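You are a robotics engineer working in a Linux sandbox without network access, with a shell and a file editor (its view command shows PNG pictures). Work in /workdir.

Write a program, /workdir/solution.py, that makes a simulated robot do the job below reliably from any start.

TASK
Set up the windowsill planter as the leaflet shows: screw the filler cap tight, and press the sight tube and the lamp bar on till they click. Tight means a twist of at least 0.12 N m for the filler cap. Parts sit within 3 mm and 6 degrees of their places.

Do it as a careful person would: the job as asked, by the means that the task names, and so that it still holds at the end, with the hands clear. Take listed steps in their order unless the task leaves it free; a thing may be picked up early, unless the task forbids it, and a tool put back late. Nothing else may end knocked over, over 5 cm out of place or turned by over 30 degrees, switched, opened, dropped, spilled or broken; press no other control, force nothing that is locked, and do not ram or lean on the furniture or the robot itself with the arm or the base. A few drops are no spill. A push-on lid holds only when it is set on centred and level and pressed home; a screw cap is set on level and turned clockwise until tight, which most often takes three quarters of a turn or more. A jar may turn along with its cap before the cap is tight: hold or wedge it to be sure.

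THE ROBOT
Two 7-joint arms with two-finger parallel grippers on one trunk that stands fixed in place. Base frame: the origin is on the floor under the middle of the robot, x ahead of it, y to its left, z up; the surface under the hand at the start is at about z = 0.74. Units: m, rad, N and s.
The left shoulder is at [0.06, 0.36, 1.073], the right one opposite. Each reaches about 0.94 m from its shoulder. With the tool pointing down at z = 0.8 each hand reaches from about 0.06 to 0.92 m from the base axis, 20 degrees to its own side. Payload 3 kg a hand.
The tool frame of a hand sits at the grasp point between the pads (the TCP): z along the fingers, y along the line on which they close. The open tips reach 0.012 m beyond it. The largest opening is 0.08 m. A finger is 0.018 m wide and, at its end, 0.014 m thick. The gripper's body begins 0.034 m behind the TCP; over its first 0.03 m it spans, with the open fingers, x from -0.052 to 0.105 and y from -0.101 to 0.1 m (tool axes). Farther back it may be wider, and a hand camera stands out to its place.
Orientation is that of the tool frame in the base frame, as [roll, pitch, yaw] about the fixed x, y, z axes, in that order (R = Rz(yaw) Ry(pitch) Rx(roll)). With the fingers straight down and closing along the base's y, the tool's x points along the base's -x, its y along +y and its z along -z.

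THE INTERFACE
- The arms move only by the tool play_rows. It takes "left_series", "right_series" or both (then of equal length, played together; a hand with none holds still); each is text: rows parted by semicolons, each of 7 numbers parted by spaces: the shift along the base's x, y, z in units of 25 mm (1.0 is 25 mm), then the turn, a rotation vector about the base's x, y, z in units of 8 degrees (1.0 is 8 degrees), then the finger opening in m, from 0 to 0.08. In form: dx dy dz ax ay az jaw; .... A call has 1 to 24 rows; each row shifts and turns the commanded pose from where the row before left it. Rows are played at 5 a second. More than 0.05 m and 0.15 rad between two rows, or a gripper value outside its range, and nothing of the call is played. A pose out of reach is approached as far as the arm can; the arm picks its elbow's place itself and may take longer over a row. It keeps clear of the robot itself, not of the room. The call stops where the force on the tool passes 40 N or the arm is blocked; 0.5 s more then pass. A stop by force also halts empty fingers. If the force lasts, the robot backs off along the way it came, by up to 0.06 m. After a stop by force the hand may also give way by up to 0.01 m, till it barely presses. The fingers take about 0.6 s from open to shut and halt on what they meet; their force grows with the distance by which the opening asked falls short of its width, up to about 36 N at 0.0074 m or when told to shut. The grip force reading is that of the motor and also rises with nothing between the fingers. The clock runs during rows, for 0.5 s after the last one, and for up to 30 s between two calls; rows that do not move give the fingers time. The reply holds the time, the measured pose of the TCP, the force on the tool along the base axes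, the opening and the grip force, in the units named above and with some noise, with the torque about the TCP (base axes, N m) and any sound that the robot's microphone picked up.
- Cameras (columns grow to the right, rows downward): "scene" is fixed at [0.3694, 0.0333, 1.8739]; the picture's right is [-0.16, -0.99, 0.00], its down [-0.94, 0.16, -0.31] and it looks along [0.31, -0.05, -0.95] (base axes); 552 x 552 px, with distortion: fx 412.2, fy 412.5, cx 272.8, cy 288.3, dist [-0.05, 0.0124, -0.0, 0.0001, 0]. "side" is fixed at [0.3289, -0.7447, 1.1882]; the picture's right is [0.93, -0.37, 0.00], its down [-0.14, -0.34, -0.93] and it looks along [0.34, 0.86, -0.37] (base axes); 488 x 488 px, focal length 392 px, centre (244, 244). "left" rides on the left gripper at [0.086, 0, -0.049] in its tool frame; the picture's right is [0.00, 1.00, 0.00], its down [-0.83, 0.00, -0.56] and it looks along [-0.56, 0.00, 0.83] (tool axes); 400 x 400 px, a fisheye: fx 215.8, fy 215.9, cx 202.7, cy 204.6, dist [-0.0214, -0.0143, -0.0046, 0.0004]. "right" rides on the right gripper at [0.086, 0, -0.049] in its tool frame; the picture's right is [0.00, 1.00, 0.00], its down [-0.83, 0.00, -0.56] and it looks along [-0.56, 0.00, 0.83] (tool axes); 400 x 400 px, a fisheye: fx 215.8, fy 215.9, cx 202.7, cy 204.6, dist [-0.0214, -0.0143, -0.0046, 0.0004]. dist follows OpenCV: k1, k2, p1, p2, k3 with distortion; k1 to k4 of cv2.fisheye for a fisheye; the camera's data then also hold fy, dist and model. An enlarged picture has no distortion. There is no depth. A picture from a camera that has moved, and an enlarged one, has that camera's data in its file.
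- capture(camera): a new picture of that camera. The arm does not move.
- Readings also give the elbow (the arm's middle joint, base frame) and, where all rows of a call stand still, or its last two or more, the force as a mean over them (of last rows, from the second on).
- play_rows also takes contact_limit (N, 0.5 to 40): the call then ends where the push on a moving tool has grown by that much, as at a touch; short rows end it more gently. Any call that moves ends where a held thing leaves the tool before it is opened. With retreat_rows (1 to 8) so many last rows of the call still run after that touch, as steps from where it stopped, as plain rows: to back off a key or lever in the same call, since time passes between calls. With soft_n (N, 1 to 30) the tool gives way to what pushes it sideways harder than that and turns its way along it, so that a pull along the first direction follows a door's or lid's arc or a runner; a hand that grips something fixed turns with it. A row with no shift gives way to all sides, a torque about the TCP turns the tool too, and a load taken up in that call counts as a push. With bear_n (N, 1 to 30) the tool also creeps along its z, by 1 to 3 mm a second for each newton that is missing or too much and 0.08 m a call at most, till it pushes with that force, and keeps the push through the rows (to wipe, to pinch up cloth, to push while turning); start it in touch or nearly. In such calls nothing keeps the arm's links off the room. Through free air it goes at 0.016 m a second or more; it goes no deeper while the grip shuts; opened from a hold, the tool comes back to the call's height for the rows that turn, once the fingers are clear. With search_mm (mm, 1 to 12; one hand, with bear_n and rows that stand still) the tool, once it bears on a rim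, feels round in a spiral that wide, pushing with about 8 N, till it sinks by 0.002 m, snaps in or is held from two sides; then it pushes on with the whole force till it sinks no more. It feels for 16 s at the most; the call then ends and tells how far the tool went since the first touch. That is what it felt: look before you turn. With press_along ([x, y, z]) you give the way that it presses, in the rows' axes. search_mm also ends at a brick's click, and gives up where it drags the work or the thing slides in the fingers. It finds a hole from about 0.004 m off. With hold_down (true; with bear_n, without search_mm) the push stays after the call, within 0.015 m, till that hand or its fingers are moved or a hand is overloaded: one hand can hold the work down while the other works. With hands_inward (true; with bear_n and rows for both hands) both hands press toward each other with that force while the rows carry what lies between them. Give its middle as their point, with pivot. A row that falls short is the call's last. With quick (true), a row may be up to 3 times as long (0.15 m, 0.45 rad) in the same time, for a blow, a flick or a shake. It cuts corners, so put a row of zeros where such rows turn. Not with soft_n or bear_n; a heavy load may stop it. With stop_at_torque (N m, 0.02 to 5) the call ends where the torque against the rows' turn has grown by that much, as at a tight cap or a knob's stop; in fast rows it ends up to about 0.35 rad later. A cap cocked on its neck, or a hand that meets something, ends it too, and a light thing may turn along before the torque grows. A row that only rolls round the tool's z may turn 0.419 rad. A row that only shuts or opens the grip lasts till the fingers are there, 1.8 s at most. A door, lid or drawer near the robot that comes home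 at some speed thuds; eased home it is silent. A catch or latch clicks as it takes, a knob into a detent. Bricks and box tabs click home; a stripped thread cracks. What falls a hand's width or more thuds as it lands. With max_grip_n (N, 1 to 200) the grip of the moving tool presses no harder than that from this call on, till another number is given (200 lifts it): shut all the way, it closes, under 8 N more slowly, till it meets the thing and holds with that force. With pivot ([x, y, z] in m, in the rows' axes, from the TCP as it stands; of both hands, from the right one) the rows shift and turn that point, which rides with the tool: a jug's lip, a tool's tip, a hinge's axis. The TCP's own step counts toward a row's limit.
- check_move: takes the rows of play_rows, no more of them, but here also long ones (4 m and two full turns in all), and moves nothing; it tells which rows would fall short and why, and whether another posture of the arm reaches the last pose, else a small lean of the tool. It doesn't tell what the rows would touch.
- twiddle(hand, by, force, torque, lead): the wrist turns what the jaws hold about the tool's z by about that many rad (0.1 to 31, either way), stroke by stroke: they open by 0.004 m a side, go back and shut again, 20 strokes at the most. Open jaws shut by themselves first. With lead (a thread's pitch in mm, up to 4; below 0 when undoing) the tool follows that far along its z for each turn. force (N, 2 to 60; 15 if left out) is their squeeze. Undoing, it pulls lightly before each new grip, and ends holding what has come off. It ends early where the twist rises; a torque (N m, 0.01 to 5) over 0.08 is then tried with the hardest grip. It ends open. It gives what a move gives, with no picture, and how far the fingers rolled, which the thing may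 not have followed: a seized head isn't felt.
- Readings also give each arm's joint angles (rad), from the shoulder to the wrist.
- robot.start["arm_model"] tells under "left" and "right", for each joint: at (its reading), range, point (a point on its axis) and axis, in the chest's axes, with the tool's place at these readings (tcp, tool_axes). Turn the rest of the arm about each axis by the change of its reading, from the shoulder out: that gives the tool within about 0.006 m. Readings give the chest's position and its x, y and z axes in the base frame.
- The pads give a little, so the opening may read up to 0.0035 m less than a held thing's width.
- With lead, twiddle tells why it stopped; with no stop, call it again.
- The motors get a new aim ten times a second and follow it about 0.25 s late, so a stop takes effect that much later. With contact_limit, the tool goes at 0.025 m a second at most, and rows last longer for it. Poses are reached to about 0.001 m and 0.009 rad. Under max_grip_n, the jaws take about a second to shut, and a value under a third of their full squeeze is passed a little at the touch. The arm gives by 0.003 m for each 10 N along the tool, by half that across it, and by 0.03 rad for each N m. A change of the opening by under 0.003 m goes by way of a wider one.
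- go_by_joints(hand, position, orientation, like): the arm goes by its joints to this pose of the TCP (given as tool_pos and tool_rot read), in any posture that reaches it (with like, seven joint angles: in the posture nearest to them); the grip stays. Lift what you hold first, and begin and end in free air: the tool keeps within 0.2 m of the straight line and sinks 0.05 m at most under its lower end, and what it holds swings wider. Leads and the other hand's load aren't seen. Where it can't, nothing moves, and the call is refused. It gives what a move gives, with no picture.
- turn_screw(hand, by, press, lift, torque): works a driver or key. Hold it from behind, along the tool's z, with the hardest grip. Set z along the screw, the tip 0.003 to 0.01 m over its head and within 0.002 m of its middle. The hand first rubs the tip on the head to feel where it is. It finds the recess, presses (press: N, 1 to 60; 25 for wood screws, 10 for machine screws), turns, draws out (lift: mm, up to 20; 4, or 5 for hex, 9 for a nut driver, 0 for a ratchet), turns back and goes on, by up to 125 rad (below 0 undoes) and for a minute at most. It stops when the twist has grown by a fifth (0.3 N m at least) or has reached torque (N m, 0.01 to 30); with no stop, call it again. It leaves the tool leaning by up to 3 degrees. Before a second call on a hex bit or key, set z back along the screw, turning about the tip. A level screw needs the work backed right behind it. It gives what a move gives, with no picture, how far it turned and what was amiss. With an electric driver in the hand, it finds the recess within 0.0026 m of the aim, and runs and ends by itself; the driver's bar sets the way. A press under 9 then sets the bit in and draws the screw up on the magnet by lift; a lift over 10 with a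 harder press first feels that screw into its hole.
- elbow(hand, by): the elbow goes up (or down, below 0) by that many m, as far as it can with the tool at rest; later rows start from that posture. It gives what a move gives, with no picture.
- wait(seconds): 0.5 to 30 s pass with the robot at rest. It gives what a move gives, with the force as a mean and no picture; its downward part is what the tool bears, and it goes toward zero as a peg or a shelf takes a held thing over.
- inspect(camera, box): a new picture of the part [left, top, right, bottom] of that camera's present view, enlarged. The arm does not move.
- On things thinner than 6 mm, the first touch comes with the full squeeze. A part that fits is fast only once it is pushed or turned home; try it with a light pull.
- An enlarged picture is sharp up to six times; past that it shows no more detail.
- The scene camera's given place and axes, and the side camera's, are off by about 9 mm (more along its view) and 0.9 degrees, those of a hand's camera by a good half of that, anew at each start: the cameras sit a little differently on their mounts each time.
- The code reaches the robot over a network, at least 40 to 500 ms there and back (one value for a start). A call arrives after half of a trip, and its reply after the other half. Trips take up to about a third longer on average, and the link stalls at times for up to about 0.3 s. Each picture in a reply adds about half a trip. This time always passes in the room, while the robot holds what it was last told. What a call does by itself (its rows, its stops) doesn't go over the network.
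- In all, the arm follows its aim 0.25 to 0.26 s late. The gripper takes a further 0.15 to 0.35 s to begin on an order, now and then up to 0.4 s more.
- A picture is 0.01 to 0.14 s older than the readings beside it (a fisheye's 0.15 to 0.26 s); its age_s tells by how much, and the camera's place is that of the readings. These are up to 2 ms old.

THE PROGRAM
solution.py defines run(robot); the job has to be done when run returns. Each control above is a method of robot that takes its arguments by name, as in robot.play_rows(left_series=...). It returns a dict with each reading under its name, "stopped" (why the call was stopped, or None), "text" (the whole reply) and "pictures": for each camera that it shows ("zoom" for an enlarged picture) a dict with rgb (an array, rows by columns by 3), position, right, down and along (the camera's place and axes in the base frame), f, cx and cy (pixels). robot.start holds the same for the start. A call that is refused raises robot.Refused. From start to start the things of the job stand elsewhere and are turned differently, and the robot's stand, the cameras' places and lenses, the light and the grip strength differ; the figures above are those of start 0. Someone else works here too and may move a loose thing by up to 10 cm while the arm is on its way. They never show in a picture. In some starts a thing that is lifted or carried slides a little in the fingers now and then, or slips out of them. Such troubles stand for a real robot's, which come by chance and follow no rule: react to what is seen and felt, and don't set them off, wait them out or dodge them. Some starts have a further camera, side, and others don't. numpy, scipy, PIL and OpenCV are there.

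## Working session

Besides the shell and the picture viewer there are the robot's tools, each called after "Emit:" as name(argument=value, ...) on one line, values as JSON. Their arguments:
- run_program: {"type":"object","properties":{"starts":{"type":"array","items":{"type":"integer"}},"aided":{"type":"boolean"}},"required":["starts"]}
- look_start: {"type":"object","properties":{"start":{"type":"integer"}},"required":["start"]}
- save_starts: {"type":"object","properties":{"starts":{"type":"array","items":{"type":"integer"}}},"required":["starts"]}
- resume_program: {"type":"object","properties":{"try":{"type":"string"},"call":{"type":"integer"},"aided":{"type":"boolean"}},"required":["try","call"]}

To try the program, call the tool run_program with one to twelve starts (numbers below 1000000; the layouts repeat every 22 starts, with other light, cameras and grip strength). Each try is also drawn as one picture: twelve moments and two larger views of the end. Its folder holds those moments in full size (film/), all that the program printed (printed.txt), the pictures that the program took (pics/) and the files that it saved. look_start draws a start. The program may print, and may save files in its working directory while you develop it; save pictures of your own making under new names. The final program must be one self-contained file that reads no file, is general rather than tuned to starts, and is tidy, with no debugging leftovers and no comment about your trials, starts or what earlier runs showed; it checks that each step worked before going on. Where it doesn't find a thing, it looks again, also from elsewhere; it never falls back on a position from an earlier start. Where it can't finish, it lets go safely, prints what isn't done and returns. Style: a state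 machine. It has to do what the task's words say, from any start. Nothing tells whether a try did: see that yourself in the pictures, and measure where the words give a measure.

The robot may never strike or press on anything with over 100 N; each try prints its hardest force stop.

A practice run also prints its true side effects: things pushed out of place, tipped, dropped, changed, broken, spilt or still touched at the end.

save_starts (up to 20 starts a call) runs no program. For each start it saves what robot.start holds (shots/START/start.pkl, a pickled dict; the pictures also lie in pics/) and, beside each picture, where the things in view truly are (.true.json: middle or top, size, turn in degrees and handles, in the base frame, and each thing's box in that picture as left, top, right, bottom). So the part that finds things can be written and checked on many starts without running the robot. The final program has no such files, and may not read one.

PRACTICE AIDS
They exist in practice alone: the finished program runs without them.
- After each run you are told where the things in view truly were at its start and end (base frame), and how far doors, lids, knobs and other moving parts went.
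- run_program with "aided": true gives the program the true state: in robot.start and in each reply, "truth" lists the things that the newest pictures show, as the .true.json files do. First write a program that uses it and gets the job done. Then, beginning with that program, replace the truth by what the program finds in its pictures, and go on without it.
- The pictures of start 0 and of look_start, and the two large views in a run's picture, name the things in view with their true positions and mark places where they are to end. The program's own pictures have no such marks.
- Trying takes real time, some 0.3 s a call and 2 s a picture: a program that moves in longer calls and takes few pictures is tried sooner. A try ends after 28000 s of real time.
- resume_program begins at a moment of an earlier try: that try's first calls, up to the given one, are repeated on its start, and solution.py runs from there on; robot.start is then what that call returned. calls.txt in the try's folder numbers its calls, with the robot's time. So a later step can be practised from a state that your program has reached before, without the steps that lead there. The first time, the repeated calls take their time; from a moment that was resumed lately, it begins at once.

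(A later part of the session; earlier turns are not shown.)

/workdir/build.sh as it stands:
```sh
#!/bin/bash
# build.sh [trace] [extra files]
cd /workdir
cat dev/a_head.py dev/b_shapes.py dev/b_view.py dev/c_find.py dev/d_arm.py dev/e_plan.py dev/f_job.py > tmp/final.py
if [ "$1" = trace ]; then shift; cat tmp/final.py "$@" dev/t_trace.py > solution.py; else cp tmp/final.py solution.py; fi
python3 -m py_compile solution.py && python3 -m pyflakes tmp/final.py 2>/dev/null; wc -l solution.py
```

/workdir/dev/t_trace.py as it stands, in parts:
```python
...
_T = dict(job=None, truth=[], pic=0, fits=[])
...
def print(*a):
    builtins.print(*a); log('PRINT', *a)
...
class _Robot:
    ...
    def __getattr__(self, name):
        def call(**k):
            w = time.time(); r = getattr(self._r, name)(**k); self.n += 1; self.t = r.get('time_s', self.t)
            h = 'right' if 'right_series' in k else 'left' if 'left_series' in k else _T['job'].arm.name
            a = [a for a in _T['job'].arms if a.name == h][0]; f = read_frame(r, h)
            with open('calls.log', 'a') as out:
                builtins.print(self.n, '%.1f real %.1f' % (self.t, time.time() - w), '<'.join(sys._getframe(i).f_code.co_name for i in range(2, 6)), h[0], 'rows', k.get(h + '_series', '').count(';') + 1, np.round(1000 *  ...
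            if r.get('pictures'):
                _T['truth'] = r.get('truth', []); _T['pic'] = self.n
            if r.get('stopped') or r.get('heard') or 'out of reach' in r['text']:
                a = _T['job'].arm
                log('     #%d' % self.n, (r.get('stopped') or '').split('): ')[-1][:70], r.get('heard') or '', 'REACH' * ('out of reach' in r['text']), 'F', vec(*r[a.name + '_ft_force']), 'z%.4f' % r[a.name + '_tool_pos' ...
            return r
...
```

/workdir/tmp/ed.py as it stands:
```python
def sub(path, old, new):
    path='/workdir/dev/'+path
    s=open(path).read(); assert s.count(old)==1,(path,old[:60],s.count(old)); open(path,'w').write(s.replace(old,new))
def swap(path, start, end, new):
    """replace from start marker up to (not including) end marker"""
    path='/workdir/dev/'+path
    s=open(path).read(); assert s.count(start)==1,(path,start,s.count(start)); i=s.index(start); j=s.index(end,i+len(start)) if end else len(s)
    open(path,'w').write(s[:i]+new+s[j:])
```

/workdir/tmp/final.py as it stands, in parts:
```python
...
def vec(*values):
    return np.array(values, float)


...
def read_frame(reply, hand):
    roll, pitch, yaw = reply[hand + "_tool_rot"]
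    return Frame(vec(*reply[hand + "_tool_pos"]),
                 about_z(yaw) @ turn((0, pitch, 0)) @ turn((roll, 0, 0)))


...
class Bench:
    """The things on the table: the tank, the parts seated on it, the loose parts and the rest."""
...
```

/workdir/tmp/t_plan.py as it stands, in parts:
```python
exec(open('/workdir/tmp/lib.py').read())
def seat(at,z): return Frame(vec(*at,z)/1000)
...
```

```bash
cd /workdir; for s in 6 10; do grep -v "found\|refresh" runs/022_start$s/log.txt | cut -c1-170; done
```

```text
survey t=0 #0 cpu 1 post
  EXC KeyError('left_tool_rot') ['survey:1303', 'survey:1151', 'call:1601', 'read_frame:671']
survey t=0 #0 cpu 0 post
  EXC KeyError('left_tool_rot') ['survey:1303', 'survey:1151', 'call:1601', 'read_frame:671']
```

```bash
cd /workdir; python3 - <<'E'
import sys; sys.path.insert(0,'/workdir/tmp')
from ed import *
swap('t_trace.py',"            a = [a for a in _T['job'].arms if a.name == h][0]; f = read_frame(r, h)","            if r.get('pictures'):","""            with open('calls.log', 'a') as out:
                head = (self.n, '%.1f real %.1f' % (self.t, time.time() - w), '<'.join([sys._getframe(i).f_code.co_name for i in range(2, 6)]))
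                if h + '_tool_rot' in r:
                    f = read_frame(r, h)
                    builtins.print(*head, h[0], 'rows', k.get(h + '_series', '').count(';') + 1, np.round(1000 * f.p, 1), 'h %.2f' % f.yaw, 'F', vec(*r[h + '_ft_force']), 'M', r[h + '_moment'], 'w %.1f' % (1000 * r[h + '_grip_width']), r.get('stopped') or '', r.get('heard') or '', file=out)
                else: builtins.print(*head, name, file=out)
""")
sub('t_trace.py',"if r.get('stopped') or r.get('heard') or 'out of reach' in r['text']:","if h + '_tool_rot' in r and (r.get('stopped') or r.get('heard') or 'out of reach' in r['text']):")
E
cat > tmp/w.py <<'E'
WATCHDOG = 700
_ALL = Counter(s.kind for s in STEPS); _sv = Bench.survey; Bench.survey = lambda self, robot, wanted: _sv(self, robot, _ALL)
STEPS = STEPS[-2:]
E
./build.sh trace tmp/w.py
```

```text
1679 solution.py
```

Emit:
run_program(starts=[6], aided=true)

```text
start 6: the program crashed; ended at 224 s after 99 calls; force stops 0; side effects: none; picture: runs/023_start6/film.png
truly, at the start (base frame, m): planter tank middle [0.707, 0.085, 0.77], turned -90.0 degrees; level float middle [0.72, 0.298, 0.784], turned 173.0 degrees; planter deck middle [0.717, 0.463, 0.756], turned 0.0 degrees; net pot middle [0.526, 0.207, 0.761], turned -146.0 degrees; seedling middle [0.548, 0.029, 0.774], turned -93.0 degrees; seedling dome middle [0.837, -0.06, 0.772], turned -178.0 degrees; net pot middle [0.568, 0.112, 0.761], turned 99.0 degrees; seedling middle [0.484, -0.033, 0.774], turned 1.0 degrees; seedling dome middle [0.572, -0.154, 0.776], turned 57.0 degrees; net pot middle [0.836, 0.097, 0.761], turned 150.0 degrees; seedling middle [0.857, 0.014, 0.774], turned 33.0 degrees; seedling dome middle [0.772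, -0.202, 0.776], turned 68.0 degrees; lamp post middle [0.811, -0.298, 0.845], turned -94.0 degrees; sight tube middle [0.821, 0.179, 0.765], turned -76.0 degrees; filler cap middle [0.768, 0.355, 0.752], turned -73.0 degrees; lamp bar middle [0.684, -0.315, 0.753], turned -4.0 degrees
truly, at the end (base frame, m): planter tank middle [0.71, 0.085, 0.77], turned -90.0 degrees; level float middle [0.72, 0.298, 0.784], turned 173.0 degrees; planter deck middle [0.717, 0.463, 0.756], turned 0.0 degrees; net pot middle [0.526, 0.207, 0.761], turned -146.0 degrees; seedling middle [0.548, 0.029, 0.774], turned -93.0 degrees; seedling dome middle [0.837, -0.06, 0.772], turned -178.0 degrees; net pot middle [0.568, 0.112, 0.761], turned 99.0 degrees; seedling middle [0.484, -0.033, 0.774], turned 1.0 degrees; seedling dome middle [0.572, -0.154, 0.776], turned 57.0 degrees; net pot middle [0.836, 0.097, 0.761], turned 150.0 degrees; seedling middle [0.857, 0.014, 0.774], turned 33.0 degrees; seedling dome middle [0.772, -0.202, 0.776], turned 68.0 degrees; lamp post middle [0.768, 0.085, 0.847], turned -90.0 degrees; sight tube middle [0.821, 0.179, 0.765], turned -76.0 degrees; filler cap middle [0.768, 0.355, 0.752], turned -73.0 degrees; lamp bar middle [0.723, 0.085, 0.943], turned -90.0 degrees
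The planter is set up.
Traceback (most recent call last):
  File "solution.py", line 1678, in run
    T = robot.capture(camera='scene').get('truth', [])
        ~~~~~~~~~~~~~^^^^^^^^^^^^^^^^
  File "solution.py", line 1603, in call
    head = (self.n, '%.1f real %.1f' % (self.t, time.time() - w), '<'.join([sys._getframe(i).f_code.co_name for i in range(2, 6)]))
                                                                            ~~~~~~~~~~~~~^^^
ValueError: call stack is not deep enough
```

```bash
cd /workdir; for s in 6; do grep -v "found\|refresh" runs/023_start$s/log.txt | cut -c1-170; done
```

```text
survey t=0 #0 cpu 1 post
calibrate t=8 #9 cpu 8 post
  mount right [ 3.1 -6.2  0.7 -2.   2.5 10.1] drift [-0.6 24.5  0. ] err [ 1.  -0.5  0.5] tilt 0.0/0 yaw -0.1
calibrate t=52 #23 cpu 16 post
  mount left [ 0.7  1.2 -1.1  1.  -2.7 -3.6] drift [-0.6 24.5  0. ] err [0.  0.3 0.5] tilt 0.0/0 yaw 0.1
calibrate t=99 #39 cpu 21 post
  mount left [ 0.7  1.2 -1.1  1.  -2.7 -3.6] drift [-0.6 24.5  0. ] err [0.  0.3 0.5] tilt 0.0/0 yaw 0.1
choose t=99 #39 cpu 21 post
  plan post right worth 2.53 at 0.818,-0.298 h 0.00 lean -0.50 -> h 0.00 open 29 
  plan post right worth 2.68 at 0.813,-0.299 h -0.06 lean -0.50 -> h 0.00 open 29 
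pick t=117 #43 cpu 23 post
   fit pick         post     #[45, 43] sup 0.92 n[249, 179] moved [-0.3  0.   0.5] err [ 1.7 -0.6 -1.2] tilt 0.0/0 yaw -1.8
  width 15.6
align t=134 #53 cpu 23 post
   fit measure_tank tank     #[55] sup 0.94 n[77] moved [ 1.3 -0.5  0.5] err [ 1.4 -0.2  1. ] tilt 0.0/0 yaw -0.0
   fit see_held     post     #[57] sup 0.94 n[220] moved [-0.3 -0.2  0.7] err [ 1.  -0.9 -0.5] tilt 0.4/0 yaw -0.1
   fit measure_tank tank     #[55, 57] sup 0.91 n[77, 71] moved [-0.1  0.   0.3] err [ 1.3 -0.1  0.8] tilt 0.0/0 yaw -0.0
  sink short -1.4 try 0 off [ 1.1 -0. ] F [ 0.3 -0.3  2.3]
   fit see_seated   post     #[66] sup 0.98 n[248] moved [-2.8  0.3 -0.6] err [-0.5 -0.   0.2] tilt 0.9/0 yaw 0.0
choose t=159 #66 cpu 24 bar
  plan bar right worth 2.52 at 0.685,-0.316 h -1.65 lean 0.50 -> h 3.14 open 36 
  plan bar right worth 2.52 at 0.685,-0.316 h -1.65 lean 0.50 -> h 3.14 open 36 
pick t=165 #68 cpu 26 bar
   fit pick         bar      #[70, 68] sup 0.81 n[123, 222] moved [0.2 0.5 0.7] err [ 0.9 -0.4  0.1] tilt 0.0/0 yaw -0.3
  width 21.6
align t=180 #76 cpu 26 bar
   fit measure_tank tank     #[79] sup 0.99 n[137] moved [ 0.4 -0.9  0.6] err [ 0.7 -1.   1.1] tilt 0.0/0 yaw 0.0
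   fit see_held     bar      #[81] sup 0.77 n[74] moved [ 0.1  0.3 -2.9] err [-0.3  0.8 -2.3] tilt 1.7/0 yaw -0.2
   fit measure_tank tank     #[79, 81] sup 0.98 n[137, 146] moved [0.1 0.2 1. ] err [ 0.8 -0.8  1.5] tilt 0.0/0 yaw -0.0
   fit align        post     #[79] sup 0.66 n[148] moved [0.  0.2 0. ] err [ 1.5 -1.   1.5] tilt 0.3/0 yaw -0.0
  sink short -2.0 try 0 off [-0.1  0. ] F [-0.2  1.4  0.7]
     #88  snap  F [-1.8  1.1  3.7] z0.9536
   fit see_seated   bar      #[96] sup 0.84 n[126] moved [-2.   0.5 -2.3] err [ 0.8 -0.9 -0.3] tilt 0.7/1 yaw -0.3
choose t=215 #96 cpu 27 
finish t=215 #96 cpu 27 
PRINT The planter is set up.
```

```bash
cd /workdir; sed -n '9,13p;44,104p' runs/023_start6/calls.log | sed 's/<state<run//; s/stopped in row/STOP/' | cut -c1-175
```

```text
9 7.5 real 1.6 <lambda><survey inspect
10 23.3 real 10.7 go<move<travel<calibrate r rows 23 [ 601.4    0.1 1010.3] h 0.59 F [-0.2 -1.6  0.1] M [-0.02, -0.02, 0.03] w 80.0  
11 23.3 real 2.2 calibrate<run capture
12 28.1 real 3.2 go<move<travel<calibrate r rows 11 [619.1 -60.3 968.8] h 0.15 F [-0.2 -0.3 -0.5] M [-0.01, 0.0, -0.02] w 80.0  
13 28.1 real 1.6 calibrate<run capture
44 122.1 real 4.2 go<move<travel<pick r rows 13 [ 811.5 -296.8  970.3] h -0.06 F [ 0.   0.4 -0.1] M [0.02, 0.01, -0.01] w 30.2  
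45 122.1 real 1.4 pick<run inspect
46 123.9 real 1.5 go<move<settle<_settled r rows 2 [ 811.3 -296.9  967. ] h -0.10 F [-0.4  0.4 -0.4] M [-0.03, -0.01, 0.02] w 30.2  
47 125.1 real 1.8 go<move<settle<_settled r rows 2 [ 813.1 -298.8  967.2] h -0.10 F [ 0.   0.4 -0.1] M [-0.03, 0.02, 0.0] w 30.2  
   settled in 2 goal [ 812.7 -298.6  967.4] err [ 0.4 -0.2 -0.2] rot [ 1.1 -3.1  1.3]
48 127.7 real 2.8 go<move<pick<state r rows 9 [ 814.  -298.7  928.1] h -0.10 F [-0.1  0.6 -0.5] M [-0.01, 0.0, -0.02] w 30.2  
49 128.9 real 1.4 go<move<settle<_settled r rows 2 [ 814.  -298.4  924. ] h -0.10 F [ 0.1 -1.1  0.5] M [-0.01, 0.01, -0.04] w 30.2  
50 130.1 real 1.2 go<move<settle<_settled r rows 2 [ 812.3 -298.4  923.5] h -0.10 F [ 0.6 -0.5 -0.7] M [0.02, 0.04, 0.03] w 30.2  
51 131.3 real 1.3 go<move<settle<_settled r rows 2 [ 812.3 -298.5  923.6] h -0.10 F [-0.6  1.1 -0.1] M [0.0, 0.0, 0.0] w 30.2  
   settled in 3 goal [ 812.7 -298.6  923.4] err [-0.4  0.1  0.2] rot [ 1.1 -3.1  1.3]
52 132.7 real 3.0 set_jaw<pick r rows 1 [ 812.4 -298.4  923.8] h -0.10 F [ 0.6  0.3 -0.1] M [0.0, -0.01, 0.01] w 15.7  
53 134.5 real 3.9 go<move<pick<state r rows 5 [ 813.2 -299.6  971.4] h -0.10 F [-0.3 -1.   0. ] M [0.0, 0.03, -0.04] w 15.6  
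54 139.8 real 10.5 go<move<travel<align r rows 22 [ 766.9   84.8 1028.2] h -0.00 F [ 0.   0.  -0.5] M [-0.01, -0.02, 0.0] w 15.6  
55 139.8 real 2.4 align<run capture
56 142.8 real 4.5 go<move<travel<align r rows 8 [767.8  83.7 988.7] h -0.00 F [-0.1  0.4 -0.1] M [0.0, 0.01, -0.02] w 15.6  
57 142.8 real 1.9 align<run capture
58 144.9 real 3.0 go<move<settle<_settled r rows 2 [769.7  83.9 978.3] h 0.00 F [-0.2 -0.5 -0.6] M [0.01, -0.05, -0.03] w 15.6  
59 146.1 real 2.0 go<move<settle<_settled r rows 2 [768.9  86.3 979.5] h -0.00 F [-0.3  0.4 -0.9] M [-0.02, 0.01, 0.0] w 15.6  
60 147.3 real 1.9 go<move<settle<_settled r rows 2 [769.   84.8 979.4] h 0.00 F [ 0.4  0.2 -0.1] M [0.03, 0.01, -0.02] w 15.6  
61 148.5 real 1.8 go<move<settle<_settled r rows 2 [769.1  84.7 978.2] h 0.00 F [ 1.  -0.7 -0.9] M [-0.04, 0.0, -0.01] w 15.6  
62 149.7 real 2.5 go<move<settle<_settled r rows 2 [768.7  85.8 978.6] h -0.00 F [-0.8  0.5 -0.3] M [-0.02, -0.01, 0.01] w 15.6  
   settled in 5 goal [769.   85.3 979. ] err [ 1.   0.1 -0.4] rot [-2.3 -7.  -1.6]
63 155.3 real 7.7 go<sink<_sunk<lower r rows 24 [768.8  85.7 924.6] h -0.00 F [ 0.3 -0.3  2.3] M [0.01, 0.01, -0.02] w 15.6  
64 156.5 real 1.8 set_jaw<let_go<release<state r rows 1 [769.   85.7 924.1] h 0.00 F [-0.5  0.1  0.4] M [0.03, 0.04, 0.0] w 29.6  
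65 158.7 real 3.0 go<move<let_go<release r rows 7 [768.8  85.5 972.1] h 0.00 F [-0.2  0.7  0.6] M [0.01, 0.0, -0.03] w 29.6  
66 158.7 real 1.6 see_seated<check inspect
67 165.3 real 6.2 go<move<travel<look_at r rows 22 [ 686.7 -293.1  922.2] h -1.65 F [ 1.  -0.6 -0.7] M [-0.01, 0.03, -0.02] w 35.6  
68 165.3 real 2.0 look_at<approach capture
69 170.3 real 4.2 go<move<travel<pick r rows 13 [ 687.2 -271.3  810.2] h -1.65 F [ 0.   0.4 -0.5] M [0.01, 0.01, -0.05] w 35.6  
70 170.3 real 1.6 pick<run capture
71 172.2 real 1.7 go<move<settle<_settled r rows 2 [ 687.5 -271.3  807.2] h -1.65 F [-0.4  0.1  0.1] M [-0.02, 0.02, 0.0] w 35.6  
72 173.4 real 1.1 go<move<settle<_settled r rows 2 [ 687.9 -272.1  806.2] h -1.65 F [-0.6 -0.2  0. ] M [0.0, 0.01, 0.0] w 35.6  
   settled in 2 goal [ 688.1 -272.3  806. ] err [-0.2  0.2  0.2] rot [-1.1 -1.3  1.2]
73 176.0 real 2.6 go<move<pick<state r rows 9 [ 688.  -272.7  766.8] h -1.64 F [-0.4 -0.1  0.2] M [0.01, 0.02, -0.02] w 35.6  
74 177.2 real 2.1 go<move<settle<_settled r rows 2 [ 688.1 -272.7  762.3] h -1.65 F [ 0.  -0.2 -0.7] M [-0.01, 0.0, 0.0] w 35.6  
   settled in 1 goal [ 688.1 -272.3  762. ] err [-0.  -0.4  0.3] rot [-1.2 -2.2  0.7]
75 178.6 real 2.7 set_jaw<pick r rows 1 [ 688.1 -272.7  762.4] h -1.64 F [ 0.1  0.1 -0.2] M [0.0, -0.07, 0.01] w 21.6  
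76 180.4 real 3.3 go<move<pick<state r rows 5 [ 687.2 -273.3  810.1] h -1.64 F [-0.2 -0.5 -0.8] M [0.06, 0.01, -0.03] w 21.6  
77 186.1 real 11.7 go<move<travel<align r rows 24 [ 676.3 -147.4  989.6] h 0.54 F [ 0.  -0.4  0.1] M [0.01, 0.08, -0.03] w 21.6  
78 191.7 real 11.4 go<move<travel<align r rows 24 [765.1  35.8 989.8] h -3.14 F [ 0.  -0.4 -1. ] M [0.02, -0.03, -0.02] w 21.6  
79 191.7 real 1.7 align<run capture
80 194.7 real 4.4 go<move<travel<align r rows 8 [765.2  84.5 979.9] h -3.14 F [-0.2  0.2 -0.6] M [0.0, -0.01, -0.04] w 21.6  
81 194.7 real 1.8 align<run capture
82 196.7 real 2.6 go<move<settle<_settled r rows 2 [766.5  83.4 975.2] h -3.14 F [ 0.   0.4 -0.8] M [0.01, -0.08, -0.01] w 21.6  
83 197.9 real 3.1 go<move<settle<_settled r rows 2 [767.6  83.5 974.9] h -3.14 F [ 0.7 -0.4  0. ] M [-0.02, -0.05, -0.02] w 21.6  
84 199.1 real 2.0 go<move<settle<_settled r rows 2 [767.6  83.2 975.8] h -3.13 F [ 0.3  0.1 -0.8] M [0.01, -0.02, -0.04] w 21.6  
85 200.3 real 2.1 go<move<settle<_settled r rows 2 [767.7  83.2 975.4] h -3.14 F [ 0.4 -0.2 -1.2] M [0.0, -0.03, 0.0] w 21.6  
   settled in 4 goal [767.9  83.3 975.3] err [-0.2  0.1  0.2] rot [ 3.4  0.5 -2.7]
86 202.9 real 7.1 go<sink<_sunk<lower r rows 9 [767.9  83.1 956.1] h -3.14 F [-0.2  1.4  0.7] M [0.03, 0.03, 0.0] w 21.6  
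87 204.1 real 2.5 go<move<bear<lower r rows 2 [768.3  83.7 954.8] h -3.14 F [0.2 0.1 1.9] M [-0.01, 0.05, 0.01] w 21.6  
88 205.3 real 2.8 go<move<bear<lower r rows 2 [767.1  83.7 953.6] h -3.14 F [-1.8  1.1  3.7] M [-0.03, 0.38, -0.03] w 21.6  snap
89 206.5 real 2.8 go<move<bear<lower r rows 2 [767.3  84.1 953.5] h -3.14 F [-1.4 -0.4  5.6] M [-0.06, 0.38, 0.01] w 21.6  
90 207.7 real 2.2 go<move<bear<lower r rows 2 [767.3  84.1 953.5] h -3.14 F [-1.7  0.1  6.2] M [-0.05, 0.41, 0.03] w 21.6  
91 208.9 real 3.2 go<move<bear<let_go r rows 2 [767.5  83.6 953.7] h -3.14 F [-2.4 -0.7  3. ] M [-0.02, 0.34, 0.0] w 21.6  
92 210.1 real 2.5 go<move<bear<let_go r rows 2 [767.5  83.7 953.7] h -3.14 F [-1.9  0.5  3. ] M [0.05, 0.28, 0.0] w 21.6  
93 211.3 real 2.6 go<move<bear<let_go r rows 2 [768.2  83.8 953.5] h -3.14 F [-1.9 -0.6  0.6] M [-0.04, 0.28, 0.0] w 21.6  
94 212.7 real 2.3 set_jaw<let_go<release<state r rows 1 [768.9  83.2 952.4] h -3.14 F [-0.5  0.3  0.3] M [0.0, -0.05, 0.02] w 35.7  
95 214.9 real 2.2 go<move<let_go<release r rows 7 [ 768.4   83.4 1001.7] h -3.14 F [ 0.1 -0.1  0. ] M [0.0, -0.04, -0.01] w 35.7  
96 214.9 real 1.6 see_seated<check capture
97 221.1 real 5.4 go<move<park<finish r rows 24 [ 364.  -468.6 1050.5] h 0.23 F [ 0.3 -0.4  0.7] M [-0.01, 0.0, 0.0] w 35.7  
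98 222.9 real 2.5 go<move<park<finish r rows 5 [ 290.2 -569.6 1050.9] h -0.30 F [-0.1  0.7  1.1] M [0.01, 0.01, 0.0] w 35.7  
```

```bash
cd /workdir; ls; ls dev tmp; cat build.sh; cat dev/t_trace.py; cat tmp/w.py; wc -l dev/*
```

```text
__pycache__
build.sh
dev
pics
runs
shots
solution.py
start0
tmp
dev:
a_head.py
b_shapes.py
b_view.py
base0.py
c_find.py
d_arm.py
e_plan.py
f_job.py
t_common.py
t_trace.py
vis0.py

tmp:
cal1.py
ed.py
final.py
g3.py
geo.py
geo2.py
ik.py
ims.pkl
lib.py
loop.py
m1.png
m2.png
mont.py
mount22.pkl
mount34.pkl
mount36.pkl
mount38.pkl
mount43.pkl
o22.png
o25.png
o26.png
o27.png
o29.png
o34.png
o36.png
o37.png
o38.png
o41.png
o43.png
p1.txt
t1.py
t_cal.py
t_cal2.py
t_find.py
t_leaf.py
t_parts.py
t_plan.py
t_shape.py
t_why.py
tab.py
w.py
#!/bin/bash
# build.sh [trace] [extra files]
cd /workdir
cat dev/a_head.py dev/b_shapes.py dev/b_view.py dev/c_find.py dev/d_arm.py dev/e_plan.py dev/f_job.py > tmp/final.py
if [ "$1" = trace ]; then shift; cat tmp/final.py "$@" dev/t_trace.py > solution.py; else cp tmp/final.py solution.py; fi
python3 -m py_compile solution.py && python3 -m pyflakes tmp/final.py 2>/dev/null; wc -l solution.py


# ================= development trace (never part of the final program)
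import builtins, os, pickle, signal, sys, time, traceback
np.set_printoptions(suppress=True, precision=1, linewidth=200)
_T = dict(job=None, truth=[], pic=0, fits=[])
def log(*a):
    with open('log.txt', 'a') as f: builtins.print(*a, file=f)
def print(*a):
    builtins.print(*a); log('PRINT', *a)
def _late(*_):
    log('WATCHDOG', [f.name for f in traceback.extract_stack()][-14:]); pickle.dump(_T['fits'], open('fits.pkl', 'wb')); os._exit(3)
signal.signal(signal.SIGALRM, _late); signal.alarm(WATCHDOG if 'WATCHDOG' in globals() else 3000)

class _Robot:
    def __init__(self, robot): self._r = robot; self.start = robot.start; self.Refused = robot.Refused; self.n = 0; self.t = 0
    def __getattr__(self, name):
        def call(**k):
            w = time.time(); r = getattr(self._r, name)(**k); self.n += 1; self.t = r.get('time_s', self.t)
            h = 'right' if 'right_series' in k else 'left' if 'left_series' in k else _T['job'].arm.name
            with open('calls.log', 'a') as out:
                head = (self.n, '%.1f real %.1f' % (self.t, time.time() - w), '<'.join([sys._getframe(i).f_code.co_name for i in range(2, 6)]))
                if h + '_tool_rot' in r:
                    f = read_frame(r, h)
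                    builtins.print(*head, h[0], 'rows', k.get(h + '_series', '').count(';') + 1, np.round(1000 * f.p, 1), 'h %.2f' % f.yaw, 'F', vec(*r[h + '_ft_force']), 'M', r[h + '_moment'], 'w %.1f' % (1000 * r[h + '_grip_width']), r.get('stopped') or '', r.get('heard') or '', file=out)
                else: builtins.print(*head, name, file=out)
            if r.get('pictures'):
                _T['truth'] = r.get('truth', []); _T['pic'] = self.n
            if h + '_tool_rot' in r and (r.get('stopped') or r.get('heard') or 'out of reach' in r['text']):
                a = _T['job'].arm
                log('     #%d' % self.n, (r.get('stopped') or '').split('): ')[-1][:70], r.get('heard') or '', 'REACH' * ('out of reach' in r['text']), 'F', vec(*r[a.name + '_ft_force']), 'z%.4f' % r[a.name + '_tool_pos'][2])
            return r
        return call

_view_init = View.__init__
def _init(self, picture, mount=np.zeros(6)):
    _view_init(self, picture, mount); self.number, self.truth = _T['pic'], _T['truth']
    self.meta = {k: v for k, v in picture.items() if k != 'rgb'}; self.mount = mount.copy()
View.__init__ = _init

_KIND = {id(v): k for k, v in SHAPES.items()}; _KIND[id(DECKED)] = 'tank'
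def _error(kind, frame, truth):
    pts = frame.out(np.vstack([s.points for s in SHAPES[kind] if s.colour]))
    own = np.vstack([s.points for s in BULK[kind]] + [[(0, 0, 0)]]); mid = frame.out((own.min(0) + own.max(0)) / 2)
    ts = [t for t in truth if t['name'].split()[-1] == kind]
    if not ts: return ''
    t = min(ts, key=lambda t: norm(mid - t['centre']))
    e = 1000 * (mid - t['centre'])
    return 'err %s tilt %.1f/%d' % (e, np.degrees(frame.tilt), t['tilt']) + (' yaw %.1f' % np.degrees(wrap(frame.yaw - np.radians(t['yaw']), np.pi / 2)) if kind in ('tank', 'deck', 'bar', 'post') else '')
_locate = locate
def locate(views, solids, frame, ways, slack):
    out, support = _locate(views, solids, frame, ways, slack)
    who = sys._getframe(1).f_code.co_name
    if who == 'measure': who = sys._getframe(2).f_code.co_name
    kind = _KIND.get(id(solids)) or sys._getframe(1).f_locals.get('kind')
    if who != '<listcomp>' and who != 'fit_mount': log('   fit %-12s %-8s #%s sup %.2f n%s moved %s' % (who, kind, [v.number for v in views], support, [len(outline(v, solids, out)[0]) for v in views], 1000 * (out.p - frame.p)), _error(kind, out, views[0].truth))
    P = lambda f: (f.p, f.R); S = lambda s: dict(s.__dict__, points=None)
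    _T['fits'].append(dict(who=who, kind=kind, views=[dict(number=v.number, meta=v.meta, mount=v.mount, truth=v.truth, screens=[(S(s), P(f)) for s, f in v.screens]) for v in views], solids=[S(s) for s in solids], frame=P(frame), ways=ways, slack=slack, out=P(out), support=support))
    return out, support

def _traced(name):
    inner = getattr(Job, name)
    def state(self):
        if name not in ('approach', 'release', 'lower', 'check'): log('%s t=%.0f #%d cpu %.0f' % (name, self.robot.t, self.robot.n, time.process_time()), self.steps[0].kind if self.steps else '')
        try: nxt = inner(self)
        except Exception as e:
            log('  EXC', repr(e), [f.name + ':%d' % f.lineno for f in traceback.extract_tb(e.__traceback__)[1:]]); raise
        p = self.plan
        if name in ('choose', 'approach') and p and nxt:
            log('  plan %s %s worth %.2f at %.3f,%.3f h %.2f lean %.2f -> h %.2f %s' % (p.part.kind, p.arm.name, p.worth, *p.part.frame.p[:2], p.pick.heading, -np.arcsin((about_z(-p.pick.heading) @ p.pick.frame.R)[0, 2]), p.place.heading, 'open %d ' % p.opening + ('' if p.purpose == 'seat' else p.purpose.upper() + ' %.2f,%.2f' % tuple(p.goal.p[:2]))))
        if name == 'survey': log('  found', ' '.join('%s(%.2f,%.2f)' % (t.kind[:4], *t.frame.p[:2]) for t in self.bench.things))
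        if name == 'calibrate': log('  mount', self.arm.name, 1000 * self.arm.mount, 'drift', 1000 * self.bench.drift, _error('tank', self.bench.tank.frame, _T['truth']))
        if name == 'pick': log('  width %.1f' % (1000 * self.arm.width))
        return nxt
    setattr(Job, name, state)
for _n in STATES if 'STATES' in globals() else 'survey calibrate choose approach pick align lower set_aside drag release check tighten recover search finish'.split():
    if hasattr(Job, _n): _traced(_n)
_settle = Arm.settle
def _settled(self, goal, point=np.zeros(3)):
    n = self.robot.n; _settle(self, goal, point)
    with open('calls.log', 'a') as out: builtins.print('   settled in', self.robot.n - n, 'goal', np.round(1000 * goal.p, 1), 'err', 1000 * (self.pose.frame.out(point) - goal.frame.out(point)), 'rot', 1000 * turn_of(self.pose.frame.R @ goal.frame.R.T), file=out)
Arm.settle = _settled
_sink = Job.sink
def _sunk(self, target):
    short = _sink(self, target); log('  sink short %.1f try %d off %s F %s' % (1000 * short, self.attempt, 1000 * (self.carried.frame.p - target.p)[:2], self.arm.force)); return short
Job.sink = _sunk
_snug = Job.snug
def _snugged(self):
    h = self.arm.aim.heading; ok = _snug(self); log('  snug', ok, 'by %.3f' % (h - self.arm.aim.heading), 'F', self.arm.force, 'Mz %.2f' % self.arm.moment[2], 'z %.4f' % self.arm.pose.p[2]); return ok
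Job.snug = _snugged

def run(robot):
    robot = _Robot(robot); job = _T['job'] = Job(robot)
    try: job.run()
    finally:
        pickle.dump(_T['fits'], open('fits.pkl', 'wb'))
        T = robot.capture(camera='scene').get('truth', [])
        log('END t=%.0f calls %d cpu %.0f' % (robot.t, robot.n, time.process_time()))
WATCHDOG = 700
_ALL = Counter(s.kind for s in STEPS); _sv = Bench.survey; Bench.survey = lambda self, robot, wanted: _sv(self, robot, _ALL)
STEPS = STEPS[-2:]
  111 dev/a_head.py
  118 dev/b_shapes.py
  221 dev/b_view.py
   58 dev/base0.py
  164 dev/c_find.py
  211 dev/d_arm.py
  264 dev/e_plan.py
  489 dev/f_job.py
   41 dev/t_common.py
   98 dev/t_trace.py
   83 dev/vis0.py
 1858 total
```

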